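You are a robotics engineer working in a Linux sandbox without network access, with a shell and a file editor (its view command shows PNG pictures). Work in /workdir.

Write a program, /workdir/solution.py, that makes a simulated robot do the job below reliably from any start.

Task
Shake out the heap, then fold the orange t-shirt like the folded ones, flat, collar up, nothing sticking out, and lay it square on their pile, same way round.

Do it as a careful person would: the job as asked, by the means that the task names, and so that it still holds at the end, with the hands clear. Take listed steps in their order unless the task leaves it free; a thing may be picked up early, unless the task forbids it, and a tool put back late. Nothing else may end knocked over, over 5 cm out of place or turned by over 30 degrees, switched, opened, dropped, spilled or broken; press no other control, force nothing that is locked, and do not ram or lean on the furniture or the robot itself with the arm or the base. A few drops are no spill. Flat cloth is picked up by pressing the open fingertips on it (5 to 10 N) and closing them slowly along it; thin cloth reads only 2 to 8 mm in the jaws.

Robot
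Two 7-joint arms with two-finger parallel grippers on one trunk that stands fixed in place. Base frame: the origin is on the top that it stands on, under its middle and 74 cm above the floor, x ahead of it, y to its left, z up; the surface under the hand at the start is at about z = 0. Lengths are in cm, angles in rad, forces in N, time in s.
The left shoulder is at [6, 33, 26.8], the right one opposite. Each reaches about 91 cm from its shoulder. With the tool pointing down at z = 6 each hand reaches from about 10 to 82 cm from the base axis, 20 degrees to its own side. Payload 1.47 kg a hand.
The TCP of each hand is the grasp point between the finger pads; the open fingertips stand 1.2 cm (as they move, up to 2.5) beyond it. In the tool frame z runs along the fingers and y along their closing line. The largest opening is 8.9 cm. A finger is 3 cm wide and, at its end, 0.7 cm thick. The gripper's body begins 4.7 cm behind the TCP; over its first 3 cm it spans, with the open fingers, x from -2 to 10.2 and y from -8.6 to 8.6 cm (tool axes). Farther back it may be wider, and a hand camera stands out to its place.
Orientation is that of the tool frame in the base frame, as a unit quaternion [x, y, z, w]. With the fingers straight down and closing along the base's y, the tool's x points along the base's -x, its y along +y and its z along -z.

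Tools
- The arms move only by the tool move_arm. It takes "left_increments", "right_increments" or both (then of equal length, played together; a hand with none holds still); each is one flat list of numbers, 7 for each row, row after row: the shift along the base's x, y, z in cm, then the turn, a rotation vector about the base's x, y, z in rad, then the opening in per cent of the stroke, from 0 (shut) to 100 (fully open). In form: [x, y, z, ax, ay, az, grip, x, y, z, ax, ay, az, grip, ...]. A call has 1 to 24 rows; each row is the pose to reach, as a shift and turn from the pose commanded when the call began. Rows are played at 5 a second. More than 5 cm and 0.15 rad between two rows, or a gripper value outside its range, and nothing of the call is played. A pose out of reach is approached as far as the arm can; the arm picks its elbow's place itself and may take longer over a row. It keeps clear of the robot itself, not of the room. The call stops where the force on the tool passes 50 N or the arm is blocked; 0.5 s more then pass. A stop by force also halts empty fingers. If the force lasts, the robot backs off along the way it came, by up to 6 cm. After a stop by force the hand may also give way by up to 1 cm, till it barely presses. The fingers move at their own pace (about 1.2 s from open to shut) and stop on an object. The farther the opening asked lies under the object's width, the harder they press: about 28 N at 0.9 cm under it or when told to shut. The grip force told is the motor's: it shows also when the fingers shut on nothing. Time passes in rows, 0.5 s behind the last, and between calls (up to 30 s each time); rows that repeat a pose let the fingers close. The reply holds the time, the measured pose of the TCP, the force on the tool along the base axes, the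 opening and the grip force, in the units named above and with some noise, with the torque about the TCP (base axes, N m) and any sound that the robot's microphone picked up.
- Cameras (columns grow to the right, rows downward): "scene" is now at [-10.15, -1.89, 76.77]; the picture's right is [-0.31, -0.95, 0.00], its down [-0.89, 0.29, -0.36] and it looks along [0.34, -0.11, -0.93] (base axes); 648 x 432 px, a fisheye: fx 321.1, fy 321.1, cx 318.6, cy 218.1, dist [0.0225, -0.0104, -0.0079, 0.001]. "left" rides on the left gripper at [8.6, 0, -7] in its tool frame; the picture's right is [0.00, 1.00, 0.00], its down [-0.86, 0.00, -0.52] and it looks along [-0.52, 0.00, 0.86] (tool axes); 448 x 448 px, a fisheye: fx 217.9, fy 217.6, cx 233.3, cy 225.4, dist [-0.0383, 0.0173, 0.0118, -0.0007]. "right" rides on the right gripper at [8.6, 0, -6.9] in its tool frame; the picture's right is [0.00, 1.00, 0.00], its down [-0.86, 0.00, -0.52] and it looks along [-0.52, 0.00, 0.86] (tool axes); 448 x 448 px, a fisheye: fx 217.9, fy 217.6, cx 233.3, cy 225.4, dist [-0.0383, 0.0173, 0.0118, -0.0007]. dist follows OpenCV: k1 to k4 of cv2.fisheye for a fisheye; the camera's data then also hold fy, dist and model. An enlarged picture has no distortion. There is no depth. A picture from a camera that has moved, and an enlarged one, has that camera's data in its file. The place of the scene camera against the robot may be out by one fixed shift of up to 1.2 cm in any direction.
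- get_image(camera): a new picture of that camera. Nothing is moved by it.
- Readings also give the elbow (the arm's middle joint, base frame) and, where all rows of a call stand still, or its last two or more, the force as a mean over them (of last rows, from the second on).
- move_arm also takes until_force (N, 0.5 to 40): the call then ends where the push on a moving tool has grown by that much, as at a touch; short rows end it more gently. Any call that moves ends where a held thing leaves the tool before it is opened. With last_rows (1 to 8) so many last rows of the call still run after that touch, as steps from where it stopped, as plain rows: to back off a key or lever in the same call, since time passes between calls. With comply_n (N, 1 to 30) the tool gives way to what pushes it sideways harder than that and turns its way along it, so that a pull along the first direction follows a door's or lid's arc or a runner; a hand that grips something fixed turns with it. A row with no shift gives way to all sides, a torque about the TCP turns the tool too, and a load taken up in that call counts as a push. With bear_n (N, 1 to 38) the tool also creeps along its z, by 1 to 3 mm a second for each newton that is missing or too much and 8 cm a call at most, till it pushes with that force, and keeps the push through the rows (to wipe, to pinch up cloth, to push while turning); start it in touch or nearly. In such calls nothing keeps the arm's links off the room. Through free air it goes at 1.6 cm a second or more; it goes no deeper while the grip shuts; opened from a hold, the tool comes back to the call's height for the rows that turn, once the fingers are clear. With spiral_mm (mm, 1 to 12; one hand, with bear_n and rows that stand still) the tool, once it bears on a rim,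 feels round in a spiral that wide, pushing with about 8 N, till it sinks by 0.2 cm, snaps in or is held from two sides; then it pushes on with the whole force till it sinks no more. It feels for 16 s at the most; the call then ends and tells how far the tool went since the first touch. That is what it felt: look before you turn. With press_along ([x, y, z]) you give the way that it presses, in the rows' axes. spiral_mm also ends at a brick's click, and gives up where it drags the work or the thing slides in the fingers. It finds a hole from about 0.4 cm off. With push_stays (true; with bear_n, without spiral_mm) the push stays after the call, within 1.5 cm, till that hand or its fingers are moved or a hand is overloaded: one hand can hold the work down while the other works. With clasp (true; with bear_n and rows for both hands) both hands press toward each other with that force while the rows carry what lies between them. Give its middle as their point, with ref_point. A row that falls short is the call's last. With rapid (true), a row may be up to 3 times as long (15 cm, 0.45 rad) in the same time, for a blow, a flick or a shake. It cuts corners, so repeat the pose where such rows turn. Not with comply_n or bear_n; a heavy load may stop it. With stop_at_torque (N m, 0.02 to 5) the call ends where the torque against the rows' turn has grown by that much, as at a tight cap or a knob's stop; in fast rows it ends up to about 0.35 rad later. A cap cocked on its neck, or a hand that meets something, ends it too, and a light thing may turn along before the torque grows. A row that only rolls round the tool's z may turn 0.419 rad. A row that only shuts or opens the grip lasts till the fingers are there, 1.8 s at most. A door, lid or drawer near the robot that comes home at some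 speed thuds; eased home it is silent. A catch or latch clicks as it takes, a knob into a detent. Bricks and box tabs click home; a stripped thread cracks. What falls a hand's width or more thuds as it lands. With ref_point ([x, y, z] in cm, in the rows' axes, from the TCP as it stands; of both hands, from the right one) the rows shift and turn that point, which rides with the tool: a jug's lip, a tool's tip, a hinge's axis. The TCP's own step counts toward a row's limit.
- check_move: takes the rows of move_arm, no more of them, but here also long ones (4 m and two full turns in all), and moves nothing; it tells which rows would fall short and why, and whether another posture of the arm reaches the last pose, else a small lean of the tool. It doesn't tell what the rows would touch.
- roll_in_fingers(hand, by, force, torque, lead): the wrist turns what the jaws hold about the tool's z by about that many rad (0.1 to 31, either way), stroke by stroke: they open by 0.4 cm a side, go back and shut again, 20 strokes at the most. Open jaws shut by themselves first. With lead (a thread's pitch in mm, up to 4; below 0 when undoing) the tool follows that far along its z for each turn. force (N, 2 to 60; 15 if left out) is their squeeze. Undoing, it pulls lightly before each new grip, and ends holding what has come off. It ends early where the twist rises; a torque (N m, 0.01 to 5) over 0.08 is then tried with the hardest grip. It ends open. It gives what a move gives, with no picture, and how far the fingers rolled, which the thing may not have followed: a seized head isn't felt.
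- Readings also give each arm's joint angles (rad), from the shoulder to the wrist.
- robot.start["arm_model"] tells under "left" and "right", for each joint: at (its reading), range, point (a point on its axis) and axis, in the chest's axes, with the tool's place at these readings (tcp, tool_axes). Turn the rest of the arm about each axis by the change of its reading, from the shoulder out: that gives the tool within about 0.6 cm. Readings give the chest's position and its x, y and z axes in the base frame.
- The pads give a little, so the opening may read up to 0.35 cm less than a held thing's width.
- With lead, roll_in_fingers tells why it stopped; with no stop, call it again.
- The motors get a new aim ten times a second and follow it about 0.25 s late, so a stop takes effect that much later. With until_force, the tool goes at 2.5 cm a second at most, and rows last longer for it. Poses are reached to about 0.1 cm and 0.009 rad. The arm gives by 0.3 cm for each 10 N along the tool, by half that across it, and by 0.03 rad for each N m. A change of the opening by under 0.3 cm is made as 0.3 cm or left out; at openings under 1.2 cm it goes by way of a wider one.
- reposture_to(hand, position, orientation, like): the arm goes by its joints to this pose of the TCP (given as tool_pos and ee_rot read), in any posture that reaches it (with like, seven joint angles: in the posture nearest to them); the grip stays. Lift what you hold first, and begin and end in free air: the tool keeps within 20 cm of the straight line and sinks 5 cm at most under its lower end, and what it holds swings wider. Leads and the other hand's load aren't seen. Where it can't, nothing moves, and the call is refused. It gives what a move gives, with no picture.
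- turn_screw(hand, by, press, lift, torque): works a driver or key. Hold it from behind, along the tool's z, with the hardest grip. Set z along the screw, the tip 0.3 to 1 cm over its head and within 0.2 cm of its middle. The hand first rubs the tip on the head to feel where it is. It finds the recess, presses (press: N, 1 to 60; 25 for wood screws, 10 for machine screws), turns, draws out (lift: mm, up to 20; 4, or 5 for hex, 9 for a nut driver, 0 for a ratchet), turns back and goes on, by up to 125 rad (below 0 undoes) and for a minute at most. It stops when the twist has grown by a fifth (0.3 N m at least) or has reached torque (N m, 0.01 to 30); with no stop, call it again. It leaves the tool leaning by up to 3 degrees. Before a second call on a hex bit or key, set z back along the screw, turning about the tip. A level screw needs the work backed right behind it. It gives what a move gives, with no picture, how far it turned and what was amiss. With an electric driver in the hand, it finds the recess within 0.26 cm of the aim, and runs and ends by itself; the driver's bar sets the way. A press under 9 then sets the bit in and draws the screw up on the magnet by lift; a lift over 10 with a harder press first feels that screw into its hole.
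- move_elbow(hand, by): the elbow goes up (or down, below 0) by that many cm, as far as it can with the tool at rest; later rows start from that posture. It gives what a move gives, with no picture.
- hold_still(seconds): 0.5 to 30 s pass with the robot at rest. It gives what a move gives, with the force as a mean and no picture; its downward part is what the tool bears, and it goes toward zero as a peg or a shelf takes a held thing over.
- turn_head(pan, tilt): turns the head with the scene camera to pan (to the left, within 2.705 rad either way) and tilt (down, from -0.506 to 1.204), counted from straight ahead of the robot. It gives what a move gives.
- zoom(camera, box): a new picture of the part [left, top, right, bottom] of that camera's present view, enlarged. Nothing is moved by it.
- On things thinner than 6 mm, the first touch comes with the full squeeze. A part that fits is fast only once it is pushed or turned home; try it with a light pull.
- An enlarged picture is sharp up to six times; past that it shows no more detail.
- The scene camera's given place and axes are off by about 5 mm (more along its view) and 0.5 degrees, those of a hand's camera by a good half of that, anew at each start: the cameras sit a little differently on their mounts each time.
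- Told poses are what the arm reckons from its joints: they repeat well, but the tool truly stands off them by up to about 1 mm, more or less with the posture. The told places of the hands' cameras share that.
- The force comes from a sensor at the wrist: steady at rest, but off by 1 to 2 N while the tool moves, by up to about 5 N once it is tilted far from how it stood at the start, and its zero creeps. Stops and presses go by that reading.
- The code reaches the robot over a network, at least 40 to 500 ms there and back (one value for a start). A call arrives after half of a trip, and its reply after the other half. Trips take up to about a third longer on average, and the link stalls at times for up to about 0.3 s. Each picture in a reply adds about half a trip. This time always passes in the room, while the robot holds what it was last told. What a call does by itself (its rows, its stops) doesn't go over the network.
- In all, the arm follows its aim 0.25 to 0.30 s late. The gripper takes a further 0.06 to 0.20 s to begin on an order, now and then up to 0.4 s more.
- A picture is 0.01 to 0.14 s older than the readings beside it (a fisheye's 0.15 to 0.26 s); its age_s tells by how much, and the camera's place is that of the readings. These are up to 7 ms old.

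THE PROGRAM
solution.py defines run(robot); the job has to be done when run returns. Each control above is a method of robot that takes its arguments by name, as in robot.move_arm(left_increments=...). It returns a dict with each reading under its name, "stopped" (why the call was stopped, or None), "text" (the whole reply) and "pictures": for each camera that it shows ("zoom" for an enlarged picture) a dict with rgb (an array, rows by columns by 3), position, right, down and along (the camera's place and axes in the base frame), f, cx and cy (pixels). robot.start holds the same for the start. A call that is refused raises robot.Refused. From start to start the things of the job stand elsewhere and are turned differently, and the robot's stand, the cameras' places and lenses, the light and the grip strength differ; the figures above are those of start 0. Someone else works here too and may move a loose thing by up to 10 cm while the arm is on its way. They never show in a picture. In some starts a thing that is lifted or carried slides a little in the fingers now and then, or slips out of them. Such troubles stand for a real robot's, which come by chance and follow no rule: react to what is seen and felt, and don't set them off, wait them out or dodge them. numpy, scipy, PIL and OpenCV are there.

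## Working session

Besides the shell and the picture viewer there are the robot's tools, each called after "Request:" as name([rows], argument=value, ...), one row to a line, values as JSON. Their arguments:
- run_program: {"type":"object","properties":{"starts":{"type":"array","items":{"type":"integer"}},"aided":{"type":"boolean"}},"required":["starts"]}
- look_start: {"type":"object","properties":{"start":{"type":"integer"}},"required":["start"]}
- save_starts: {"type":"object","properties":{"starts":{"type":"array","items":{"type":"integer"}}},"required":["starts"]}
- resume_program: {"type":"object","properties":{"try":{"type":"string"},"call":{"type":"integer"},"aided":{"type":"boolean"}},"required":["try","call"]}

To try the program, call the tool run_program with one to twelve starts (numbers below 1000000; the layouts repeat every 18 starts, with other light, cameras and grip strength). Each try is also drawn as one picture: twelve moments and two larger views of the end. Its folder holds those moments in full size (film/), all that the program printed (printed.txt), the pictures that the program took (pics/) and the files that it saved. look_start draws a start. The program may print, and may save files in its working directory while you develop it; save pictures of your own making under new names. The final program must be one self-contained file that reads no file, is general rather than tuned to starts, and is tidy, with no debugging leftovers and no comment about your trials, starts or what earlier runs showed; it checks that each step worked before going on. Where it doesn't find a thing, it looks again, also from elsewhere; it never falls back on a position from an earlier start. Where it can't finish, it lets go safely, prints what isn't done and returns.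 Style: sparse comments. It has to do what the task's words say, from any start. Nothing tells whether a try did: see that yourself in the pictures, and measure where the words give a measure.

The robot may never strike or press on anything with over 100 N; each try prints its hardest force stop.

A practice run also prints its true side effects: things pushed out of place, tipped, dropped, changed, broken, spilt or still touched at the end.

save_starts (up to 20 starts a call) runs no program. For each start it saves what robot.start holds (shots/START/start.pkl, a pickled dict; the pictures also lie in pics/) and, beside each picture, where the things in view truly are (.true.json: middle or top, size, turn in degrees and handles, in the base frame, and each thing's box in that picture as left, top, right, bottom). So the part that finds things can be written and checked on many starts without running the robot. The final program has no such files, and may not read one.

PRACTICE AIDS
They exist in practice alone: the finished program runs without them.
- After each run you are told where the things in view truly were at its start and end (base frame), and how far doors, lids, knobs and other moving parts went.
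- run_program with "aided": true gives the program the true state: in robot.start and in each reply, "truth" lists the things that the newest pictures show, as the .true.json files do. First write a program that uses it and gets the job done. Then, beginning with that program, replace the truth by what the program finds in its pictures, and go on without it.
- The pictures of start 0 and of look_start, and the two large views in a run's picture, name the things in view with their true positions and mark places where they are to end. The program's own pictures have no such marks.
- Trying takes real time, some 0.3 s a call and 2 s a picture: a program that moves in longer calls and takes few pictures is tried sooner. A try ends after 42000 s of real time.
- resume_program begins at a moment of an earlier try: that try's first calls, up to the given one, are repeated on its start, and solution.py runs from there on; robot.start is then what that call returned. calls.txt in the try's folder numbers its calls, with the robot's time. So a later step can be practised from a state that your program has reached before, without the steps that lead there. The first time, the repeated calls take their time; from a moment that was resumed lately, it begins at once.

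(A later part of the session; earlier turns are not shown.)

```bash
cd /workdir; cat dev/shape.py; cat dev/log.py; cat dev/exp3.py; cat dev/exp4.py
```

```text
HALF = np.array([(0, 0), (18.25, 0), (18.25, 29.7), (22.1, 28.1), (28.1, 38.1), (15.5, 46.0), (6.3, 50.3), (3.5, 49.1), (0, 48.8)])
SIDE_SEAM, LENGTH, CUFF = HALF[1, 0], HALF[:, 1].max(), HALF[3:5].mean(0)
COLLAR_TO_DAISY = 18.2
SHAKE = (6, -5, -5, 6) * 2 + (0,)
SPREAD = (0, 0, 18), (0.8, 0.2, 36), (1.6, 0.4, 55), (2.6, 0.6, 75), (3.8, 0.8, 98), (3.8, 3.5, 98)


def wipe(length):
    return (0, 0, 50), (length, 0, 50), (length, 3, 50)


def trace(poly, step=1.0):
    """Evenly spaced points round a closed polygon."""
    poly = np.vstack([poly, poly[:1]])
    s = np.r_[0, np.cumsum(np.linalg.norm(np.diff(poly, axis=0), axis=1))]
    return np.stack([np.interp(np.arange(0, s[-1], step), s, c) for c in poly.T], -1)


SHIRT = trace(np.vstack([HALF, HALF[-2:0:-1] * [-1, 1]]))


def sample(image, p):
    c, r = np.moveaxis(np.round(to_px(p)).astype(int), -1, 0)
    return image[np.clip(r, 0, ROWS - 1), np.clip(c, 0, COLS - 1)]


def paint(poly):
    return cv2.fillPoly(np.zeros((ROWS, COLS), np.uint8), [np.round(to_px(poly)).astype(np.int32)], 1) > 0


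def centre(mask):
    return GRID[mask].mean(0)


class Frame:
    """Axes on the table: b along the direction `turn`, a across it."""

    def __init__(self, origin, turn):
        self.lay(origin, turn)

    def lay(self, origin, turn):
        self.o, self.turn = np.asarray(origin, float), turn
        self.v = heading(turn)
        self.u = -perp(self.v)

    def at(self, a, b):
        return self.o + np.multiply.outer(a, self.u) + np.multiply.outer(b, self.v)

    def of(self, p):
        return np.stack([(p - self.o) @ self.u, (p - self.o) @ self.v], -1)


class Pose(Frame):
    """A model outline laid on a seen one, free to narrow and to shear a little."""

    def __init__(self, start, model, edge, blind):
        self.lay(start.o, start.turn)
        tree, self.warp, (a, b) = cKDTree(edge), np.array([1.0, 0.0]), model.T
        weight = np.where(b > 46, 3, np.where(np.abs(a) > SIDE_SEAM + 0.5, 0.3, 1))
        for soft, stiff in np.repeat([(4, 1e6), (2, 1e6), (2, 300), (1, 300), (0.7, 300)], 7, axis=0):
            self.points = p = self.at(a * self.warp[0], b + a * self.warp[1])
            d, i = tree.query(p)
            seen = weight * ~sample(blind, p) + 1e-9
            w = seen / (1 + (d / soft) ** 2) ** 2
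            cp, cq = np.average(p, 0, w), np.average(edge[i], 0, w)
            m, n = p - cp, edge[i] - cq
            t = np.arctan2(w @ (m[:, 0] * n[:, 1] - m[:, 1] * n[:, 0]), w @ (m * n).sum(1))
            self.lay(cq + (self.o - cp) * np.cos(t) + perp(self.o - cp) * np.sin(t), self.turn + t)
            self.warp = (w * a @ (self.of(edge[i]) - model * [0, 1]) + [stiff, 0]) / (w @ a**2 + stiff)
        self.hem, self.miss = b.min(), np.average(np.minimum(d, 3), weights=seen)
        self.off = ((d > 1.5) & (seen > 0.5))[(np.abs(a) < SIDE_SEAM - 3) | (b < 25)].mean()


class View:
    """A picture laid out on the plane at height z, and what in it is cloth or robot."""

    def __init__(self, pic, z, inset, margin=0.5):
        rgb, eye = top_view(pic, z), np.asarray(pic["position"])
        ground = eye[:2] + (GRID - eye[:2]) * eye[2] / (eye[2] - z)
        self.seen = morph(rgb.max(2) > 8, cv2.MORPH_ERODE, 0.4) & (sample(inset, ground) > margin)
        r0, y0 = wood_level(rgb, self.seen)
        self.red, yellow = chroma(rgb)
        orange = morph(self.seen & (rgb[..., 0] > 14) & (self.red > r0 + 0.21), cv2.MORPH_OPEN, 0.3)
        bright = self.seen & (rgb[..., 1] > 0.7 * np.median(rgb[self.seen & ~orange, 1]))
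        white = self.seen & (rgb[..., 1] > 70) & (self.red + yellow < r0 + y0 - 0.2)
        self.robot = morph(morph(white & ~ndimage.binary_fill_holes(orange), cv2.MORPH_OPEN, 2), cv2.MORPH_DILATE, 1)
        ink = bright & (white | (self.red - yellow > r0 - y0 + 0.15)) & morph(orange, cv2.MORPH_DILATE, 2.5) & ~self.robot
        self.cloth = ndimage.binary_fill_holes(orange | morph(orange | ink, cv2.MORPH_OPEN, 0.6))

    def daisy(self, mask):
        """Middle of the print on a piece of cloth, if it shows."""
        within = morph(ndimage.binary_fill_holes(morph(mask, cv2.MORPH_CLOSE, 1)), cv2.MORPH_ERODE, 0.6)
        pale = (self.red < np.median(self.red[mask]) - 0.27) & within
        found = blobs(morph(ndimage.binary_fill_holes(pale), cv2.MORPH_OPEN, 1), 6)
        return centre(found[0]) if found else None

    def piece(self, p):
        """The piece of cloth nearest to a point, and its print."""
        found = blobs(self.cloth, 100)
        if not found:
            return None, None
        mask = min(found, key=lambda m: np.linalg.norm(centre(m) - p))
        return mask, self.daisy(mask)


class Packet(Frame):
    """A folded shirt: the origin is its middle and b runs from the collar to the fold."""

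    def __init__(self, mask, spot):
        hull = paint(cv2.convexHull(outline(mask).astype(np.float32))[:, 0])
        mask = mask | hull & (np.linalg.norm(GRID - spot, axis=-1) < 10)  # the lettering can pass for table
        edge = trace(outline(mask), 0.3)
        turn = -np.radians(cv2.minAreaRect(to_px(edge).astype(np.float32))[2])
        o = centre(mask)
        turn += np.round(wrap(angle(spot - o) - turn) / (PI / 2)) * PI / 2
        for _ in range(3):
            self.lay(o, turn)
            ab, at, slope = self.of(edge), np.zeros((2, 2)), []
            for axis in (0, 1):
                for k, sign in enumerate((-1, 1)):
                    t, d = ab[(sign * ab[:, axis] > 0) & (np.abs(ab[:, 1 - axis]) < 0.75 * np.abs(ab[:, 1 - axis]).max())].T[[1 - axis, axis]]
                    at[axis, k] = np.median(d)
                    slope.append(np.polyfit(t, d, 1)[0] * (2 * axis - 1))
            o, turn = self.at(*at.mean(1)), turn + np.median(slope)
        self.lay(o, turn)
        self.size = at[:, 1] - at[:, 0]
        beyond = (np.abs(self.of(edge)) - self.size / 2).max(1)
        self.bulge, self.dent, self.spot = beyond.max(), -np.percentile(beyond, 8), self.of(spot)


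class Rim:
    """The outline of a crumpled shirt: its convex corners, and where a stitched hem runs along it."""
    STEP = 0.25

    def __init__(self, mask, pic):
        self.edge = edge = ndimage.gaussian_filter1d(trace(outline(mask), self.STEP), 1.5, axis=0, mode="wrap")
        chord = lambda n: (edge - np.roll(edge, n, 0)) / (np.linalg.norm(edge - np.roll(edge, n, 0), axis=1, keepdims=True) + 1e-6)
        inward = (chord(4) - chord(-4))[:, ::-1] * [-0.5, 0.5]
        inward *= 1 if sample(mask, edge + inward).mean() > 0.5 else -1
        across = edge[:, None] + inward[:, None] * np.arange(0.6, 2.35, 0.1)[:, None]
        uv = project(pic, np.dstack([across, np.full(across.shape[:2], 0.4)])).astype(np.float32)
        shade = cv2.remap(np.log(pic["rgb"][..., 0].astype(np.float32) + 5), uv[..., 0], uv[..., 1], cv2.INTER_LINEAR)
        shade = ndimage.gaussian_filter1d(shade, 2, axis=0, mode="wrap")
        line = (np.minimum(shade[:, :-8], shade[:, 8:]) - shade[:, 4:-4]).max(1)
        self.stitched = ndimage.median_filter(line, 15, mode="wrap") > 0.04
        self.out = chord(16) + chord(-16)
        self.sharp = sharp = np.linalg.norm(self.out, axis=1) * ((self.out * inward).sum(1) < 0)
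        self.corners = np.flatnonzero((sharp == ndimage.maximum_filter1d(sharp, 33, mode="wrap")) & (sharp >= min(0.65, 0.8 * sharp.max())))

    def run(self, i, n):
        """The longest stitched stretch within n steps from point i."""
        labels, _ = ndimage.label(self.stitched[(i + np.sign(n) * np.arange(abs(n))) % len(self.edge)])
        return np.bincount(labels)[1:].max(initial=0) * self.STEP

    def on_hem(self, i):
        """Whether a stitched edge longer than a cuff ends at this corner."""
        return max(self.run(i, 70), self.run(i, -70)) > 14

    def hem(self, i, j):
        """How much of the straight edge between two corners is bottom hem."""
        half = len(self.edge) // 2
        n, d = (j - i + half) % len(self.edge) - half, np.linalg.norm(self.edge[i] - self.edge[j])
        run = self.run(i, n)
        return run / d if 24 < d < 39.5 and abs(n) * self.STEP < 1.25 * d and run > 14 else 0


import os, re, sys, pickle, json
LOG = open("log.txt", "w")


def log(*a):
    print(*a, file=LOG, flush=True)


def MODEL(robot):
    return robot.start.get("arm_model") or ARM_MODEL


class Logged:
    def __init__(self, robot):
        self.robot, self.start, self.Refused = robot, robot.start, robot.Refused
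        self.t0, self.n, self.clock, self.truth = time.time(), 0, robot.start["clock"], robot.start.get("truth")

    def __getattr__(self, name):
        def call(**kw):
            t = time.time()
            r = getattr(self.robot, name)(**kw)
            self.n += 1
            self.truth = r.get("truth", self.truth)
            extra = [l for l in r["text"].split("\n") if not re.match(r"(clock|left_|right_|chest|head pan|left joints|right joints|taken|[\d.]+ times)", l)]
            c = r.get("clock", self.clock)
            who = sys._getframe(1)
            while who.f_code.co_name in ("play", "go", "fast", "call", "<lambda>"):
                who = who.f_back
            s = f"#{self.n} {who.f_code.co_name}:{name} t={c:.1f} (+{c - self.clock:.1f}, real {time.time() - t:.0f}/{time.time() - self.t0:.0f})"
            if "left_tool_pos" in r:
                for h in HANDS:
                    s += f" | {h[0]} {np.round(r[h + '_tool_pos'], 1).tolist()} F{np.round(r[h + '_ft_force']).astype(int).tolist()} o{r[h + '_opening']} g{r[h + '_grasp_force']:.0f} j3={r[h + '_joint angles'][2]:.1f}"
            log(s, " / ".join(extra)[:260], "STOP" if r.get("stopped") else "")
            self.clock = c
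            return r
        return call


def start_no():
    return int(re.search(r"start(\d+)", os.getcwd()).group(1))


ARM_MODEL = {'left': {'at': [0.67544, -0.32987, -0.27, 2.17154, -0.09041, 1.28997, -2.69933], 'range': [[-3.05433, 3.05433], [-2.02458, 2.05949], [-3.05433, 3.05433], [-0.05236, 3.15905], [-3.05433, 3.05433], [-1.65806, 3.10669], [-3.05433, 3.05433]], 'point': [[6.0, 33.0, 0.0], [6.0, 33.0, 0.0], [-1.41, 38.93, 27.72], [3.21, 37.03, 29.36], [35.15, 22.6, 27.28], [35.15, 22.6, 27.28], [42.01, 19.33, 17.58]], 'axis': [[0.0, 0.0, -1.0], [0.6252, 0.7804, 0.0], [0.2528, -0.2025, -0.9461], [0.4056, 0.91, -0.0864], [-0.8675, 0.413, 0.2772], [0.4299, 0.9029, 0.0003], [-0.0001, -0.0003, 1.0]], 'slides': [False, False, False, False, False, False, False], 'tcp': [42.01, 19.34, 2.6], 'tool_axes': [[-1.0, 0.0022, -0.0001], [0.0022, 1.0, 0.0003], [0.0001, 0.0003, -1.0]]}, 'right': {'at': [1.39173, -0.56235, -0.84544, 2.20313, -0.42185, 1.35438, -2.41623], 'range': [[-3.05433, 3.05433], [-2.02458, 2.05949], [-3.05433, 3.05433], [-0.05236, 3.15905], [-3.05433, 3.05433], [-1.65806, 3.10669], [-3.05433, 3.05433]], 'point': [[6.0, -33.0, 0.0], [6.0, -33.0, 0.0], [3.22, -48.37, 24.79], [7.61, -46.17, 26.65], [35.87, -25.34, 26.21], [35.87, -25.34, 26.21], [41.56, -20.3, 16.51]], 'axis': [[0.0, 0.0, 1.0], [-0.984, 0.1781, 0.0], [-0.095, -0.5247, 0.846], [-0.5401, 0.741, 0.399], [0.7307, 0.6481, -0.2146], [-0.6638, 0.748, -0.001], [0.0008, -0.0006, -1.0]], 'slides': [False, False, False, False, False, False, False], 'tcp': [41.57, -20.31, 1.53], 'tool_axes': [[-1.0, -0.0005, -0.0008], [-0.0005, 1.0, -0.0006], [0.0008, -0.0006, -1.0]]}}


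P = {}
COUNT = [0]


def dev_look(J, pic):
    COUNT[0] += 1
    cv2.imwrite(f"look{COUNT[0]:02d}.png", top_view(pic, 0.4)[20:400, 60:680, ::-1])
    log("look", COUNT[0], J.mask is not None and round(area(J.mask)), J.robot.truth and {k: v for k, v in J.robot.truth[0].items() if k in ("own_corners", "neck", "lies_open", "top_z")})


def dev_snap(J, hands):
    for h in hands:
        J.robot.get_image(camera=h)


def dev_zoom(J, p, z):
    u, v = project(J.scene, vec(p, z)).astype(int)
    J.robot.zoom(camera="scene", box=[max(int(u) - 90, 0), max(int(v) - 90, 0), int(u) + 90, int(v) + 90])


def dev_pairs(J, rim, corners, pairs):
    im = cv2.imread(f"look{COUNT[0]:02d}.png")
    px = lambda p: (to_px(p) - [60, 20]).astype(int)
    for p in rim.edge[rim.stitched][::3]:
        cv2.circle(im, px(p), 1, (0, 255, 255), -1)
    for i in corners:
        cv2.line(im, px(rim.edge[i]), px(rim.edge[i] + unit(rim.out[i]) * 3), (255, 0, 0), 2)
    if pairs:
        best = max(pairs, key=lambda k: k[0])
        for p, _ in best[2]:
            cv2.circle(im, px(p), 6, (0, 255, 0) if best[1] else (255, 255, 255), 2)
    cv2.imwrite(f"look{COUNT[0]:02d}.png", im)


VARIANTS = {
    217: dict(half=1), 220: dict(half=1), 222: dict(half=1), 226: dict(half=1), 235: dict(half=2), 238: dict(half=2), 240: dict(half=2), 244: dict(half=2),
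    198: dict(half=1, again=1), 215: dict(half=1, again=1), 218: dict(half=2, again=1), 219: dict(half=2, again=1),
}
for v in VARIANTS.values():
    v["limit"] = 10000


def run(robot):
    P.update(VARIANTS.get(start_no(), {}))
    log("P", P)
    J = Job(Logged(robot))
    t0, misses = time.time(), 0
    try:
        for h in HANDS:
            J.reset_arm(h)
        J.survey()
        for n in range(P.get("steps", 30)):
            if time.time() - t0 > P.get("limit", 10000) and not J.laid:
                J.look()
                log("TIME")
                break
            try:
                if J.step(afresh=misses >= 3):
                    log("DONE", n, round(time.time() - t0))
                    dev_zoom(J, J.pile.o, 4)
                    log("end", J.robot.truth)
                    if not P.pop("again", 0):
                        return
                    J.frame, J.folded = None, ()
                    J.shake_one(J.pile.at(0, 4.4), J.pile.v, J.height + 1.5)
                misses = 0
            except Retry as e:
                log("RETRY", e)
                misses += 1
                J.recover()
                if misses >= 6:
                    break
        log("left", J.robot.truth)
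    except Exception:
        import traceback
        log(traceback.format_exc())


LIFT = 5.0


def dry(J):
    A = J.arms

    def pinch(grasps, grip, z=0.0):
        above = {h: vec(p, z + 12) for h, (p, _, _) in grasps.items()}
        via = J.gate(above)
        log("  grasps", {h: (g[0].round(1).tolist(), round(g[1], 2), g[2].round(2).tolist()) for h, g in grasps.items()})
        if not A.fast({h: [(q, yaw, grip, lean) for q in via[h] + [above[h]]] for h, (_, yaw, lean) in grasps.items()}, hold=1):
            raise Retry("a hand did not get there")
        if not A.go({h: [(vec(p, LIFT),)] for h, (p, _, lean) in grasps.items()}, step=4.4):
            raise Retry("a hand did not get down")
        return {h: A.pos(h) for h in grasps}
    J.pinch = pinch
    A.holds = lambda h: True


PILES = [((42.8, 39.5), -0.1, 61.7), ((37.2, 43.6), 0.0, 56.5), ((46.7, 29.1), 0.0, 67), ((39.2, 34.9), -0.07, 62), ((46.7, 29.1), 0.0, 67), ((45.6, 33), 0, 66)]


def run(robot):
    k = start_no()
    J = Job(Logged(robot))
    for h in HANDS:
        J.reset_arm(h)
    dry(J)
    A = J.arms
    go, play = A.go, A.play
    A.go = lambda ways, **kw: True if "until_force" in kw else go(ways, **kw)
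    A.play = lambda rows, **kw: play({h: [(vec(p, max(p[2], LIFT)), *r) for p, *r in seq] for h, seq in rows.items()}, **kw)
    J.half = 10.5
    J.by_pile = J.blind = np.zeros((ROWS, COLS), bool)
    rng = np.random.default_rng(k)
    t0 = time.time()

    def attempt(tag, fn):
        log("TRY", tag)
        try:
            fn()
            log("RES ok", tag)
        except (Retry, robot.Refused) as e:
            log("RES", e, tag)
            J.withdraw(HANDS)

    while time.time() - t0 < 800:
        o, turn, J.far = PILES[rng.integers(len(PILES))]
        J.inset = J.far - GRID[..., 0]
        J.pile = Frame(o, turn)
        J.pile.size = np.array([20.6, 22.8])
        g = J.landing(True, 0, 0)
        f = Frame(g.o + rng.uniform(-2.5, 2.5, 2) + [-1, -0.5], g.turn + rng.uniform(-0.07, 0.07))
        f.hem, sleeve = 2, rng.choice([21.5, 21.5, 23.5, 25.2])
        shape = lambda: paint(f.at(np.clip(SHIRT[:, 0] * 0.96, -sleeve, sleeve), np.maximum(SHIRT[:, 1], 2))) & (J.inset > 0.5)
        tag = lambda name: f"{name} far={J.far} o={f.o.round(1)} turn={f.turn:.2f} sleeve={sleeve}"
        J.mask, J.folded = shape(), ()
        if rng.random() < 0.6:
            J.hold = rng.choice(["hem", "shoulders"])
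            at = outline(J.mask)
            free = (J.off_arms(at) > 16) & (at[:, 0] + 1.3 * np.maximum(np.abs(at[:, 1]) - 3, 0) > 10) & (at[:, 0] > 5)
            (_, hold, ends), = J.other_end(f, at[free])
            J.hanging = lambda x, top, below=0: (48, hold == "hem")
            attempt(tag("lay " + hold), lambda: J.shake_two(ends, hold))
        for s in (-1, 1):
            J.mask = shape()
            attempt(tag(f"side s={s}"), lambda: J.fold_side(f, s))
        attempt(tag("half"), lambda: J.fold_half(f))
        pk = Frame(f.at(0, 13), f.turn)
        pk.size = np.array([21, 24.5])
        if rng.random() < 0.4:
            attempt(tag("tow"), lambda: J.tow(pk))
```

```bash
cd /workdir; sed -n 1,280p dev/work.py
```

```text
class Retry(Exception):
    """A step went wrong: let go, look again and carry on from what is seen."""


class Job:
    def __init__(self, robot):
        self.robot, self.arms = robot, Arms(robot)
        self.shift, self.pile, self.pans = np.zeros(2), None, [0, 0.25, -0.25, 0.5, 0]
        self.frame, self.folded, self.laid = None, (), False
        self.held, self.hold, self.shakes, self.swaps, self.trust = [], None, 0, 0, False
        self.rest = {}

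    # Seeing

    def zoom(self, points):
        uv = project(self.scene, np.c_[points - self.shift, np.zeros(len(points))])
        box = [*np.maximum(uv.min(0), 0), *np.minimum(uv.max(0), self.scene["rgb"].shape[1::-1])]
        pic = self.robot.zoom(camera="scene", box=[int(v) for v in box])["pictures"]["zoom"]
        return {**pic, "position": pic["position"] + vec(self.shift, 0)}

    def overview(self):
        return self.zoom(np.array([(5, 35), (5, -45), (self.far + 2, self.left - 8), (self.far + 2, self.right), (30, self.right), (25, self.left - 8)]))

    def hand_picture(self, h):
        """A hand camera's picture with the fingers blacked out."""
        pic = self.robot.get_image(camera=h)["pictures"][h]
        v, u = np.mgrid[:pic["rgb"].shape[0], :pic["rgb"].shape[1]]
        du, dv = (u - pic["cx"]) / pic["f"], (v - pic["cy"]) / pic["f"]
        clear = (dv < 0.05 + np.clip(np.abs(du) - 0.45, 0, 0.25)) & (np.hypot(du, dv) < 0.98)
        return {**pic, "rgb": pic["rgb"] * clear[..., None]}

    def from_above(self, points):
        pics = []
        for p in points:
            self.arms.fast({"left": [(vec(p - [5, 0], 29), PI, None, PLUMB)]}, hold=2)
            pics.append(self.hand_picture("left"))
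        self.park(["left"], 0)
        return pics

    def set_table(self):
        self.inset, self.far, self.left, self.right = find_table(top_view({**self.scene, "position": self.scene["position"] + vec(self.shift, 0)}, 0))

    def survey(self):
        """Turns the head to a view not tried yet and finds the table and the pile in it."""
        while self.pans:
            self.robot.turn_head(pan=self.pans.pop(0), tilt=1.1)
            self.scene = self.robot.get_image(camera="scene")["pictures"]["scene"]
            self.set_table()
            if self.find_pile():
                return True
        return False

    def find_pile(self):
        """Measures the pile with the left hand's camera and sets the scene camera right by its print."""
        scene = self.overview()
        view = View(scene, 3, self.inset)
        boxy = lambda m: area(m) / np.prod(cv2.minAreaRect(outline(m).astype(np.float32))[1])
        fits = boxy if self.pile is None else lambda m: -np.linalg.norm(centre(m) - self.pile.o)
        found = [m for m in blobs(view.cloth, 300) if area(m) < 750 and boxy(m) > 0.8 and view.daisy(m) is not None]
        if not found:
            return False
        p = centre(max(found, key=fits))
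        pics = self.from_above([p - [0, 6], p + [0, 6]])
        piece = lambda pic, z: View(pic, z, self.inset).piece(p)
        spots = [piece(pic, z)[1] for z in (2, 6) for pic in pics]
        if any(spot is None for spot in spots):
            return False
        low, high = (spots[0] - spots[1])[1], (spots[2] - spots[3])[1]
        share = low / (low - high)
        height, spot = 2 + 4 * share, spots[0] + (spots[2] - spots[0]) * share
        pile = Packet(np.logical_and(*(piece(pic, height - 1)[0] for pic in pics)), spot)
        if self.pile and np.abs(np.r_[pile.size - self.pile.size, height - self.height]).max() > 1.5:
            return False
        self.pile, self.height, self.half = pile, height, pile.size[0] / 2 + P.get("wider", 0.2)
        error = spot - piece(scene, self.height)[1]
        self.shift = self.shift + error
        self.set_table()
        self.pile_mask = piece({**scene, "position": scene["position"] + vec(error, 0)}, 0.4)[0]
        log("pile", self.pile.o, np.degrees(self.pile.turn) + 90, self.pile.size, self.height, "shift", self.shift, "table", self.far, self.left, self.right)  #dev
        return True

    def look(self):
        """Finds the shirt on the table; measures the pile anew if that has been moved."""
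        self.view = view = View(pic := self.overview(), 0.4, self.inset)
        bare = self.pile_mask & view.seen & ~view.cloth & ~morph(view.robot, cv2.MORPH_DILATE, 2)
        if area(morph(bare, cv2.MORPH_OPEN, 0.4)) > 10 and self.find_pile():
            self.view = view = View(pic := self.overview(), 0.4, self.inset)
        pile, self.by_pile = (morph(self.pile_mask, cv2.MORPH_DILATE, cm) for cm in (1.5, 3.2))
        self.blind = morph(~view.seen | pile, cv2.MORPH_DILATE, 0.8) | view.robot
        found = blobs(morph(view.cloth & ~pile, cv2.MORPH_OPEN, 0.6), 130)
        self.mask = found[0] if found else None
        dev_look(self, pic)  #dev

    def register(self, points):
        """Where the hands' cameras see the cloth round their points, against the last look."""
        n, m, cloth = 14 * PPC, 4 * PPC, self.view.cloth
        edge = cv2.GaussianBlur(morph(cloth, cv2.MORPH_GRADIENT, 1).astype(np.float32), (0, 0), PPC) + 0.1
        shifts = (m - np.stack(np.mgrid[:2 * m + 1, :2 * m + 1], -1)) / PPC
        scores = {}
        for h, p in points.items():
            near = View(self.hand_picture(h), 0.4, self.inset, 1.0)
            w = np.exp(-((GRID - p) ** 2).sum(-1) / 72) * edge * ~self.blind
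            c, r = np.round(to_px(p)).astype(int) + n + m
            cut = lambda a, k: np.pad(a.astype(np.float32), n + m)[r - k:r + k + 1, c - k:c + k + 1]
            agree = cv2.matchTemplate(cut((2.0 * near.cloth - 1) * near.seen, n + m), cut((2.0 * cloth - 1) * w, n), cv2.TM_CCORR)
            scores[h] = agree / (cv2.matchTemplate(cut(near.seen, n + m), cut(w, n), cv2.TM_CCORR) + 1e-3)
        best = lambda score, about, pull: shifts.reshape(-1, 2)[np.argmax(score - pull * ((shifts - about) ** 2).sum(-1))]
        both = np.mean(list(scores.values()), 0)
        common = best(both, 0, 0.012)
        log("register", common, round(float(both.max()), 2), {h: (best(s, common, 0.04), round(float(s.max()), 2)) for h, s in scores.items()})  #dev
        self.trust = not self.trust and (both.max() < 0.65 or np.linalg.norm(common) > 2.6)
        if self.trust:
            raise Retry("the shirt is not where it was seen")
        return {h: best(score, common, 0.04) for h, score in scores.items()}

    # Hands

    def park_pose(self, h):
        return np.array([29, 46 * SIDE[h], 28.0]), PI * SIDE[h]

    def gate(self, points):
        """Way points that keep the hands off their arms' bases without bringing them together."""
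        out = 21 - min(p[0] for p in points.values())
        return {h: [np.array([p[0] + out * (p[0] < 45), p[1], max(p[2], 14)])] * int(out > 3) for h, p in points.items()}

    def park(self, hands=HANDS, lift=10):
        A = self.arms
        up = {h: A.pos(h) - A.rot(h).apply(UP * lift * (A.pos(h)[2] < 25)) for h in hands}
        home = lambda h: [(*self.park_pose(h), 50, PLUMB)]
        if not A.fast({h: [(p,) for p in [up[h]] * 2 * (lift > 0) + via] + home(h) for h, via in self.gate(up).items()}):
            A.go({h: [(A.pos(h) + (4, 12 * SIDE[h], 4),)] for h in hands})
            A.fast({h: home(h) for h in hands})
        for h in hands:
            if np.abs(self.rest[h] - A.r[h + "_joint angles"]).max() > 0.6 or np.linalg.norm(A.pos(h) - self.park_pose(h)[0]) > 2:
                self.reset_arm(h)

    def reset_arm(self, h):
        self.arms.reposture(h, *self.park_pose(h))
        self.rest[h] = np.array(self.arms.r[h + "_joint angles"])

    def move(self, ways, **kw):
        """A move with cloth in the hands. A way point out of reach is left out."""
        A = self.arms
        while not A.go(ways, **kw) and "until_force" not in kw:
            k = np.argmin(sum(np.linalg.norm([point[0] - A.pos(h) for point in way], axis=1) for h, way in ways.items()))
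            ways = {h: way[k + 1:] for h, way in ways.items()}
            if A.r["stopped"] or not all(ways.values()):
                raise Retry("a move was cut short")
        if not all(A.holds(h) for h in ways):
            raise Retry("the cloth slipped out")

    def pinch(self, grasps, grip, z=0.0):
        """grasps: hand -> (point, yaw, lean). Takes the cloth there and gives the fingertips' places."""
        A = self.arms
        above = {h: vec(p, z + 12) for h, (p, _, _) in grasps.items()}
        via = self.gate(above)
        if not A.fast({h: [(q, yaw, grip, lean) for q in via[h] + [above[h]]] for h, (_, yaw, lean) in grasps.items()}, hold=1):
            raise Retry("a hand did not get there")
        d = dict.fromkeys(grasps, 0) if z else self.register({h: g[0] for h, g in grasps.items()})
        if not A.go({h: [(vec(p + d[h], z + touch_height(grip, lean) + 0.4),)] for h, (p, _, lean) in grasps.items()}, step=3):
            raise Retry("a hand did not get down")
        A.go({h: [(None,)] * (3 + int(2 * z)) + [(None, None, 0)] for h in grasps}, bear_n=7)
        if not all(A.holds(h) for h in grasps):
            raise Retry("the fingers missed the cloth")
        if any(A.r[h + "_opening"] > 2.2 for h in grasps):
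            A.go({h: [(None, None, grip)] for h in grasps})
            raise Retry("the fingers caught more than the shirt")
        return {h: A.pos(h) for h in grasps}

    def grasp(self, h, p, closing, like=PI, also=(), twist=0.0):
        """Point, yaw and lean of a pinch. The jaws twist off the closing direction where that spares lean."""
        A, points, tries = self.arms, [vec(q, z) for q in (p, *also) for z in (0, 12)], []
        for t in twist * np.linspace(-1, 1, 5):
            line = heading(angle(closing) + t)
            lean = A.lean_for(h, points, line)
            cost = np.linalg.norm(lean) + 0.35 * abs(t) - 0.2 * min(0, *(A.slack(h, q, lean) for q in points))
            tries.append((cost, (p, A.yaw_for(h, p, line, like), lean)))
        return min(tries, key=lambda option: option[0])[1]

    def let_go(self, ways, steps):
        """Opens the hands along their ways, so that each held edge falls flat. steps: (along, up, grip)."""
        A = self.arms
        A.go({h: [(A.pos(h) + vec(way * d, z), None, grip) for d, z, grip in steps] for h, way in ways.items()}, step=2.1)
        self.park(list(ways))

    def share(self, p, q):
        """Which hand takes which point, so that the arms keep apart, and how well."""
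        def room(points):
            l, r = (np.linspace(self.arms.chain[h].point[0, :2], points[h], 12) for h in HANDS)
            stretch = max(np.linalg.norm(line[-1] - line[0]) for line in (l, r))
            return np.linalg.norm(l[:, None] - r, axis=-1).min() - 3 * max(stretch - 74, 0)
        points = max(({"left": p, "right": q}, {"left": q, "right": p}), key=room)
        return points, room(points)

    def off_arms(self, p):
        return np.min([np.linalg.norm(p - chain.point[0, :2], axis=-1) for chain in self.arms.chain.values()], 0)

    def on_table(self, p, way, margin=1.2):
        """The first point from p along a way that lies this far inside the table's edge."""
        return next((q for q in p + np.outer(np.arange(0, 12, 0.25), way) if sample(self.inset, q) > margin), p)

    # Folding

    def turn_over(self, at, arcs, way, release, pull=0.0):
        """Carries a held edge over a fold line. arcs: hand -> (distance to that line, rise, final height)."""
        A, ways = self.arms, {h: [] for h in at}
        if pull > 0:
            at = {h: p - vec(way * pull, 0) for h, p in at.items()}
            ways = {h: [(p + UP,)] for h, p in at.items()}
        for t in np.linspace(0, 1, 7)[1:]:
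            s = 0.3 * (1 - np.cos(PI * t)) + 0.4 * t
            for h, (reach, rise, z) in arcs.items():
                ways[h].append((at[h] + vec(way * 2 * reach * s, z * t + rise * np.sin(PI * t)),))
        try:
            self.move(ways, step=3 + max(arcs.values())[0] / 20, hold=1)
        except Retry:
            over = all((A.pos(h) - at[h])[:2] @ way > arcs[h][0] for h in at)
            A.go({h: [ways[h][-1] if over else (at[h] + UP,)] for h in at})
            self.let_go(dict.fromkeys(at, way if over else -way), release)
            raise
        self.let_go(dict.fromkeys(at, way), release)

    def extent(self, f, s, b, most):
        """How far out to one side the cloth reaches at b."""
        a = np.arange(14, most + 0.1, 0.1)
        return a[sample((self.mask | self.blind) & ~self.by_pile, f.at(s * a, b))].max(initial=14)

    def fold_side(self, f, s):
        grip, depth, way = 55, 3.0, -s * f.u
        gap = grip * STROKE
        free = lambda p: sample(self.inset, p) > 2.2 and p[0] > P.get("near_x", 15.5) and self.off_arms(p) > 19.5
        low = next((b for b in np.arange(4 + f.hem, 14, 0.25) if free(f.at(s * SIDE_SEAM, b))), 14)
        high = np.interp(self.extent(f, s, 35, CUFF[0]), (22, 25), (P.get("high", 38.5), CUFF[1]))  # a tucked sleeve is held near the shoulder
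        edges = (high, CUFF[0]), (low, SIDE_SEAM + 1)
        at_cuff, at_hem = (f.at(s * (self.extent(f, s, b, most) - depth + gap / 2), b) for b, most in edges)
        own = "left" if way[1] < 0 else "right"
        points = {own: at_cuff, OTHER[own]: at_hem}
        reach = {h: s * f.of(p)[0] - gap / 2 - self.half for h, p in points.items()}
        arcs = {h: (reach[h], max(0.7 * reach[h], 4.2), P.get("side_z", 1.3) + 0.7 * (p is at_cuff) * len(self.folded)) for h, p in points.items()}
        pull = 0 if self.folded or f.v[0] > 0 else np.clip(f.at(0, 42)[1] * np.sign(way[1]) - 1, 0, 6)
        at = self.pinch({h: self.grasp(h, p, way, also=[p - way * pull, p + way * 2 * reach[h]], twist=0.6) for h, p in points.items()}, grip)
        f.lay(f.o - way * (gap / 2 + pull), f.turn)
        self.folded += (s,)
        self.turn_over(at, arcs, way, wipe(4.5), pull)

    def fold_half(self, f):
        depth, both = P.get("half_depth", 6.1), np.array([-8, 8])
        gap = depth + 0.7
        free = lambda p: sample(self.inset, p) > 1.2 and p[0] > (9.6 if abs(p[1]) > 4 else 10.7)
        b = next((b for b in np.arange(LENGTH - depth, 38, -0.5) if all(map(free, f.at(both, b + gap / 2)))), 38)
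        points, _ = self.share(*f.at(both, b + gap / 2))
        at = self.pinch({h: self.grasp(h, p, f.v, 1.6 * PI) for h, p in points.items()}, gap / STROKE)
        f.lay(f.at(0, gap / 2), f.turn)
        reach = b - P.get("crease", 24.1) - f.hem / 2
        self.turn_over(at, dict.fromkeys(at, (reach, 0.8 * reach, P.get("half_z", 2.0))), -f.v, SPREAD)

    def tow(self, k):
        """Tows the folded shirt by its fold until it lies the same way round as the pile, handy for both arms."""
        h, grip, radius = "right", 60, P.get("radius", 17)
        turn = wrap(self.pile.turn - k.turn - 0.7) + 0.7
        p = k.at(0, k.size[1] / 2 - P.get("tow_depth", 3) + grip * STROKE / 2)
        start = p - k.v * radius
        goal = np.array([min(self.far - 7, 52) - radius, -7])
        first = start + k.v * np.clip((goal - start) @ k.v, 2, 30)
        goal = goal if abs(turn) > 1 else first + np.clip(goal - first, -4, 4)
        path = [(first + (goal - first) * t + heading(k.turn + turn * t) * radius, turn * t) for t in np.linspace(0, 1, 2 + int(abs(turn) / 0.125))]
        _, yaw, _ = grasp = self.grasp(h, p, k.v, PI + turn / 2)
        at = self.pinch({h: grasp}, grip)[h]
        self.move({h: [(at + vec(q - p, P.get("tow_lift", 1.0)), yaw + t) for q, t in path]}, step=3.5, turn=0.14, hold=1)
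        self.let_go({h: heading(k.turn + turn)}, wipe(2))

    def carry(self, k):
        """Hangs the folded shirt from the corners of its open end and lays it on the pile, fold first."""
        A, pile = self.arms, self.pile
        to_fold = k.size[1] / 2 - k.spot[1]
        upper, under = to_fold + COLLAR_TO_DAISY, LENGTH - self.frame.hem - 1.3 - COLLAR_TO_DAISY - to_fold
        depth = np.clip(max(k.size[1] - upper + 5, k.size[1] - under + 4.2), 5.2, 7.3)  # deep enough to catch both layers
        log("depth", round(depth, 1))  #dev
```

```bash
cd /workdir; sed -n 280,540p dev/work.py
```

```text
        log("depth", round(depth, 1))  #dev
        grip, across, drop = min((depth + 1.5) / STROKE, 98), k.size[0] / 2 - 2.4, k.size[1] - 1 - depth
        points = {h: k.at(-SIDE[h] * across, depth - k.size[1] / 2 - grip * STROKE / 2) for h in HANDS}
        like = {"left": 1.6 * PI, "right": 0.7 * PI}
        grasps = {h: (p, A.yaw_for(h, p, k.v, like[h]), vec(k.v * 0.3 * (h == "right"), 0)) for h, p in points.items()}
        at = self.pinch(grasps, grip)
        across = np.linalg.norm((at["left"] - at["right"])[:2]) / 2

        def pose(h, f, b, z, tilt):
            _, yaw, lean = grasps[h]
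            turn = wrap(f.turn - k.turn)
            yaw, lean = split(Rot.from_rotvec(vec(f.u * tilt, 0)) * Rot.from_rotvec(UP * turn) * down(yaw, lean), yaw + turn)
            p = vec(f.at(-SIDE[h] * across, b), z + 0.45 * (h == "right" and z < self.height + 4))
            return p, yaw, None, A.lean_for(h, [p, p - vec(4 * f.v, 0)], f.u, lean)

        b0, high = k.of((at["left"] + at["right"])[:2] / 2)[1], self.height + drop + 4
        steps = [(b0 + 3, 8.5, 0), (b0 + 14, drop, 0.4), (b0 + 17, high + 1, 0.6)]
        self.move({h: [pose(h, k, *step) for step in steps] for h in HANDS}, step=4.2)
        end = depth - k.size[1] / 2 + P.get("end", -1.1)
        start = end + drop + P.get("over", 1.5)
        self.move({h: [pose(h, pile, start, high - 1, 1.0)] for h in HANDS}, step=3.5, hold=2)
        self.laid = True
        steps = [(start - 4, drop - 2, 0.9), (end + 6, 7, 0.45), (end + 2, 3, 0.3), (end, 1.8, 0.25)]
        self.move({h: [pose(h, pile, b, self.height + z, tilt) for b, z, tilt in steps] for h in HANDS}, step=3, hold=1)
        self.let_go(dict.fromkeys(HANDS, -pile.v), SPREAD + P.get("back", ((-3, 10, 98),)))

    # Shaking out

    def hanging(self, x, top, below=0):
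        """How far the cloth hangs down in the plane at x, and whether the print, this far below the hands, faces the robot."""
        y = np.mean([self.arms.pos(h)[1] for h in HANDS if self.arms.holds(h)])
        pic = self.zoom(np.array([(x - 5, y + 25), (x - 5, y - 25), (x + 80, y)]))
        found = blobs(View(pic, 0, self.inset).cloth & ~morph(self.pile_mask, cv2.MORPH_DILATE, 2), 8)
        cx, _, cz = pic["position"]
        nearest = GRID[found[0]][:, 0].min() if found else self.far
        drop = top - cz * (1 - (x - cx) / (nearest - cx))
        ys, zs = np.meshgrid(np.arange(-9, 9, 0.2) + y, top - below + np.arange(-9, 7, 0.2))
        uv = project(pic, np.dstack([np.full_like(ys, x), ys, zs])).astype(np.float32)
        red = chroma(cv2.remap(pic["rgb"], uv[..., 0], uv[..., 1], cv2.INTER_LINEAR))[0]
        pale = (red < np.median(red) - 0.3).mean()
        log("hanging", round(drop, 1), "pale", round(pale, 3))  #dev
        return float(np.clip(drop, 18, top - 3)), pale > 0.025

    def shake_one(self, p, out, z=0.0):
        """Hangs the shirt from one hand, shakes it and draws it out along the table."""
        A = self.arms
        h = "right" if 18 < np.linalg.norm(p - A.chain["right"].point[0, :2]) < 68 else "left"
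        at = self.pinch({h: self.grasp(h, p, out)}, 60, z)[h]
        x, y, top = min(38, self.far - 20), min(self.pile.o[1] - 26, 10), 62
        az = A.azimuth(h, (x, y))
        lean = vec(-perp(heading(az)) * 0.9, 0)
        self.move({h: [(at + UP * (14 + 3 * z),), ((x, y, top), az + SIDE[h] * PI, None, lean)]}, step=9, turn=0.3, rapid=True)
        self.move({h: [((x, y, top + dz),) for dz in SHAKE]}, step=13, rapid=True, hold=1)
        drop, _ = self.hanging(x, top)
        run = min(drop + 8, 52 if h == "right" else y + 20)
        steps = [(0, drop + 2, 0.7), (8, drop - 3, 0.6), (run, 2, 0)]
        self.move({h: [((x, y - s, z), None, None, lean * k) for s, z, k in steps]}, step=7, turn=0.3, rapid=True)
        self.held = [A.pos(h)[:2]]
        self.let_go({h: np.array([0, -1])}, wipe(3))

    def landing(self, collar_far, hem_least, room):
        """The frame in which the shirt is to lie, on the table and clear of the pile."""
        edge = self.pile.at(-self.pile.size[0] / 2 * np.sign(self.pile.u[1]), np.array([-0.5, 0.5]) * self.pile.size[1])
        if collar_far:
            frames = [Frame((np.clip(self.far - LENGTH - 1, 9, 16), 0.5 + 12 * t), -t) for t in np.arange(0, 0.41, 0.02)]
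            return next((f for f in frames if f.at(-CUFF[0] - 1.5, 40)[1] < edge[:, 1].max() - 2), frames[-1])
        room = max(room, 24 if edge[:, 0].min() > 34 else 30)
        return Frame((np.clip(self.far - 1, hem_least, 62), min(-3, edge[:, 1].min() - room)), PI)

    def shake_two(self, ends, hold):
        """Stretches the shirt between two points, shakes it and lays it out; by the hem or the shoulders, face down."""
        A, x, top = self.arms, 34, 55
        points, _ = self.share(*(p for p, _ in ends))
        out = {h: next(o for q, o in ends if q is p) for h, p in points.items()}
        turn = wrap(PI / 2 - angle(points["left"] - points["right"]))
        grasps = {h: self.grasp(h, p, out[h], PI - (0.9 + SIDE[h] * (A.azimuth(h, p) + turn)) / 2, twist=0.4) for h, p in points.items()}
        at = self.pinch(grasps, 55)
        span = np.linalg.norm(at["left"] - at["right"]) / 2 - 1
        f = Frame((x, self.landing(False, 0, 0).o[1]), PI)

        def pose(h, f, b, z, tilt):
            away = 1 if f.v[0] < 0 else -1
            p = vec(f.at(away * SIDE[h] * span, b), z)
            lean = A.lean_for(h, [p, p + vec(-3 * f.v, 2)], f.u if z > 10 else f.v, vec(f.u * tilt, 0))
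            return p, grasps[h][1] + turn + angle(-away * f.v), None, lean

        self.move({h: [(at[h] + UP * 10,), pose(h, f, 0, top, -0.4)] for h in HANDS}, step=9, turn=0.3, rapid=True)
        self.move({h: [(A.pos(h) + [0, SIDE[h] * (31 - span), 0],)] for h in HANDS}, step=1.3, until_force=2.5)
        span = (A.pos("left") - A.pos("right"))[1] / 2 - 0.3
        self.move({h: [(pose(h, f, 0, top, -0.4)[0] + UP * dz,) for dz in SHAKE] for h in HANDS}, step=13, turn=0.3, rapid=True, hold=2)
        by_hem = hold == "hem"
        line, length = (4, 47.8) if by_hem else (43, 45)
        drop, toward = self.hanging(x, top, 29.6 if by_hem else 12.9)
        log("span", round(2 * span, 1), hold)  #dev
        toward = P.pop("toward", toward)  #dev
        if hold and drop > length - 6 and span < SIDE_SEAM + 0.5:
            goal, self.hold = self.landing(toward == by_hem, 59.3 if by_hem else 56, span + 9), hold
            f = Frame(goal.at(0, line), goal.turn + PI * (not by_hem))
            start, drop, tilt = length + 1 if toward else min(length + 1, f.o[0] - 8), length, 0.2 * (not toward)
        else:
            near = np.clip(56 - drop, 11, 22)
            f = Frame((min(self.far - 8, near + 11 + drop), self.landing(False, 0, span + 9).o[1]), PI)
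            start, tilt = f.o[0] - near, 0.2
        steps = [(start, drop + 4, 0.4), (start - 5, drop - 2.5, 0.4), (4, 4.5, tilt), (0, P.get("lay_z", 0.7), tilt)]
        self.move({h: [pose(h, f, *step) for step in steps] for h in HANDS}, step=5.5, turn=0.3, rapid=True, hold=1)
        self.held = [A.pos(h)[:2] for h in HANDS]
        jaws = {h: heading(A.yaw[h] + PI / 2) for h in HANDS}
        self.let_go({h: d * np.sign(d @ ((0, 0.7 * SIDE[h]) - f.v)) for h, d in jaws.items()}, wipe(4.5))

    def inside(self, p, out, depth):
        """A grasp at an edge that faces `out`."""
        return self.on_table(p - unit(out) * depth, -unit(out)), unit(out)

    def other_end(self, f, edge):
        """The hold by the shoulders after one by the hem, else by the hem."""
        hold, (a, b), (out_a, out_b) = ("shoulders", P.get("shoulder", (14.5, 47)), (0.45, 0.89)) if self.hold == "hem" else ("hem", (SIDE_SEAM, f.hem - 1), (0, -1))
        ab, ends = f.of(edge), []
        for s in (-1, 1):
            i = (np.linalg.norm(ab - (s * a, b), axis=1) + 5 * np.maximum((15 if hold == "hem" else 13.3) - s * ab[:, 0], 0)).argmin()
            ends.append(self.inside(edge[i] - f.u * s * 2 * (hold == "hem"), f.u * s * out_a + f.v * out_b, 0.5))
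        return [(300, hold, ends)] * int(np.linalg.norm(ends[0][0] - ends[1][0]) > 25)

    def shake_out(self, f=None):
        """Takes the shirt by its hem if that shows, by its shoulders next, else by the corners that promise to open it most."""
        edge = outline(self.mask)
        rim = Rim(self.mask, self.zoom(np.array([edge.min(0) - 2, edge.max(0) + 2, edge[edge[:, 0].argmin()]])))
        at, mid = rim.edge, centre(self.mask)
        free = (self.off_arms(at) > 16) & ~sample(self.by_pile, at) & (at[:, 0] + 1.3 * np.maximum(np.abs(at[:, 1]) - 3, 0) > 10) & (at[:, 0] > 5)
        corners = [i for i in rim.corners if free[i]] or list(rim.corners)
        fresh = lambda i: all(np.linalg.norm(at[i] - q) > 12 for q in self.held)
        open_ = f is not None and area(self.mask) > 1400 and f.off < 0.22 and f.over < 15 and abs(f.warp[1]) < 0.2
        pairs = self.other_end(f, at[free]) if open_ and self.swaps < 4 else []
        self.swaps = (self.swaps + 1) * len(pairs)
        for i, j in combinations(corners, 2):
            d, along = np.linalg.norm(at[i] - at[j]), unit(at[j] - at[i])
            hem = rim.hem(i, j) * (fresh(i) or fresh(j))
            if d < (26 if hem else 28) or self.share(at[i], at[j])[1] < 15:
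                continue
            score = min(d, 45) + sum(24 * fresh(c) + 10 * rim.sharp[c] + 12 * rim.on_hem(c) for c in (i, j)) + 150 * hem
            side = perp(along) * np.sign(perp(along) @ (at[i] - mid))
            ends = [self.inside(at[c] + along * s * min(d / 2 - 13, 2), side, 0.4) if hem else self.inside(at[c], rim.out[c], 1.2) for c, s in ((i, 1), (j, -1))]
            pairs.append((min(score, 299), "hem" if hem else None, ends))
        dev_pairs(self, rim, corners, pairs)  #dev
        self.frame, self.folded, self.hold = None, (), None
        if pairs and area(self.mask) > (450 if self.held else 700):
            _, hold, ends = max(pairs, key=lambda pair: pair[0])
            self.held = [p for p, _ in ends]
            self.shake_two(ends, hold)
        else:
            i = max(corners, key=lambda c: np.linalg.norm(at[c] - mid) + 3 * rim.sharp[c] + 10 * fresh(c) + 0.3 * max(rim.run(c, 60), rim.run(c, -60)) - 0.3 * at[c, 0])
            self.held = [at[i]]
            self.shake_one(*self.inside(at[i], rim.out[i], 1.6))
        self.shakes += 1

    # What to do next

    def fit(self, folded):
        """The likeliest pose of the shirt with these sides folded in."""
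        edge, fits = outline(self.mask), []
        guess = self.frame.hem if folded else 2 * (self.shakes > 0)
        for hem in range(5):  # a laid hem may be rolled in
            model = np.c_[np.clip(SHIRT[:, 0], -self.half if -1 in folded else -99, self.half if 1 in folded else 99), np.maximum(SHIRT[:, 1], hem)]
            mid = Frame((10, 0), 0).of(centre(paint(Frame((10, 0), 0).at(*model.T))))
            turns = [self.frame.turn] if folded else (-0.4, 0, 0.4, PI - 0.4, PI, PI + 0.4)
            for start in [Frame(centre(self.mask) - Frame((0, 0), t).at(*mid), t) for t in turns] + [self.frame] * bool(folded):
                f = Pose(start, model, edge, self.blind)
                f.over = area(self.mask & ~morph(paint(f.points), cv2.MORPH_DILATE, 1.5))
                fits.append(f)
        return min(fits, key=lambda f: f.miss + 0.05 * abs(f.hem - guess) + f.over / 100)

    def flat(self, f, folded):
        """Whether the shirt lies smooth and face down in this pose, where it can be folded."""
        sleeve = min([self.extent(f, s, 35, CUFF[0]) for s in (-1, 1) if s not in folded], default=CUFF[0]) - SIDE_SEAM * f.warp[0]
        torso = paint(f.points) & (np.abs(f.of(GRID)[..., 0]) < SIDE_SEAM - 1) & ~self.blind
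        bare = 1 - self.mask[torso].mean()
        ease = 1 if folded or not self.shakes else np.clip((self.shakes - 4) / 5, 0, 1)
        log("match", folded, f.o.round(1), round(f.turn, 2), "hem", f.hem, "off", round(f.off, 2), "over", f.over, "sleeve", round(sleeve, 1), "bare", round(bare, 3), "ease", ease, "warp", f.warp.round(2))  #dev
        handy = abs(f.v[1]) < 0.55 and sample(self.inset, f.at(0, np.array([6.5, LENGTH - 6]))).min() > 0
        whole = f.off < 0.06 + 0.12 * ease and f.over < 40
        spread = sleeve > 2.7 - 0.7 * ease and bare < 0.025 + 0.02 * ease and f.warp[0] > 0.935 - 0.025 * ease and abs(f.warp[1]) < 0.06 + 0.03 * ease
        return handy and whole and (folded or spread) and self.view.daisy(self.mask) is None

    def neat(self, k):
        log("packet", k.o.round(1), round(k.turn, 2), k.size.round(1), "bulge", round(k.bulge, 1), "dent", round(k.dent, 1), "spot", k.spot.round(1), "D", round(k.spot[1] + k.size[1] / 2, 1))  #dev
        overhang = 5 * (sample(self.inset, k.at(0, -k.size[1] / 2)) < 1.5)
        width, length = k.size - (2 * self.half, LENGTH / 2 - 0.7)
        square = abs(width) < 2.1 and -3 - overhang < length < 2.8 and max(k.bulge, k.dent) < 2.3
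        return square and abs(k.spot[0]) < 1.9 and k.size[1] / 2 + k.spot[1] < COLLAR_TO_DAISY + 2.4

    def check_pile(self):
        """Whether the shirt lies square on the pile, with nothing sticking out."""
        mask, spot = View(self.from_above([self.pile.o])[0], self.height + 2, self.inset).piece(self.pile.o)
        if spot is None:
            return False
        top = Packet(mask, spot)
        offset, turn = self.pile.of(top.o), wrap(top.turn - self.pile.turn)
        beyond = np.abs(offset) + np.abs(top.size - self.pile.size) / 2
        log("on pile", offset.round(1), round(turn, 2), "beyond", beyond.round(1))  #dev
        self.neat(top)  #dev
        return beyond.max() < 2.3 and abs(turn) < 0.12 and top.bulge < 1.7 and abs(top.spot[0]) < 1.8 and 1.5 < top.spot[1] < 6.5

    def step(self, afresh=False):
        """Does the next step for the shirt as it lies now. Tells whether the job is done."""
        laid, self.laid = self.laid, False
        if laid and self.check_pile():
            return True
        self.look()
        if self.mask is None or laid and area(self.mask) < 300:
            return self.search(laid)
        if afresh:
            return self.shake_out()
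        spot = self.view.daisy(self.mask)
        if len(self.folded) == 2 and spot is not None and self.neat(k := Packet(self.mask, spot)):
            near = k.at(0, -k.size[1] / 2)
            handy = abs(wrap(self.pile.turn - k.turn)) < 0.45 and 22 < near[0] < 46 and -16 < near[1] < 8
            return self.carry(k) if handy else self.tow(k)
        for folded in dict.fromkeys((self.folded, self.folded[:-1])):
            if self.flat(f := self.fit(folded), folded):
                if not folded and P.get("force") and P["force"].pop(0):  #dev
                    break  #dev
                self.frame, self.folded, self.held, self.hold, self.shakes = f, folded, [], None, min(self.shakes, 1)
                if len(folded) == 2:
                    return self.fold_half(f)
                return self.fold_side(f, -folded[0] if folded else 1 if f.u[1] * (f.at(0, 42)[1] - 0.5) < 0 else -1)
        self.shake_out(None if folded else f)

    def search(self, laid):
        """No shirt shows on the table: lifts it off the pile if it lies there, else looks from elsewhere."""
        mask, spot = View(self.from_above([self.pile.o])[0], self.height, self.inset).piece(self.pile.o)
        if mask is not None and (laid or spot is None or area(mask) > 1.15 * self.pile.size.prod() or np.linalg.norm(self.pile.of(spot) - self.pile.spot) > 1.5):
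            self.frame, self.folded, self.hold = None, (), None
            return self.shake_one(centre(mask) if spot is None else spot, self.pile.v, self.height + 1.5)
        if not self.survey():
            raise LookupError("the shirt is nowhere to be seen")

    def withdraw(self, hands):
        """Opens the hands, moves them up and away from each other and parks them."""
        A = self.arms
        apart = A.pos("left") - A.pos("right")
        away = unit(vec(apart, 0)) * np.clip(30 - np.linalg.norm(apart), 0, 16) / len(hands)
        up = {h: A.pos(h) + UP * 10 * (A.pos(h)[2] < 25) for h in hands}
        A.go({h: [(None, None, 50), (up[h] + SIDE[h] * away / 3,), (up[h] + SIDE[h] * away,)] for h in hands})
        self.park(hands, 0)

    def recover(self):
        """Lays down on the table whatever the hands still hold, and clears the view."""
        A = self.arms
        high = [h for h in HANDS if A.holds(h) and A.pos(h)[2] > 4.5]
        if len(high) < 2:
            self.withdraw([h for h in HANDS if h not in high])
        if high:
            mid = np.mean([A.pos(h) for h in high], 0)
            over = np.array([np.clip(mid[0], 30, self.far - 18), np.clip(mid[1], -25, self.pile.o[1] - 38), max(mid[2], 28)]) - mid
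            A.go({h: [(A.pos(h) + over * UP,), (A.pos(h) + over,)] for h in high})
            A.go({h: [(vec(A.pos(h) + [8, 0, 0], 4), None, None, PLUMB)] for h in high})
            self.withdraw(high)
```

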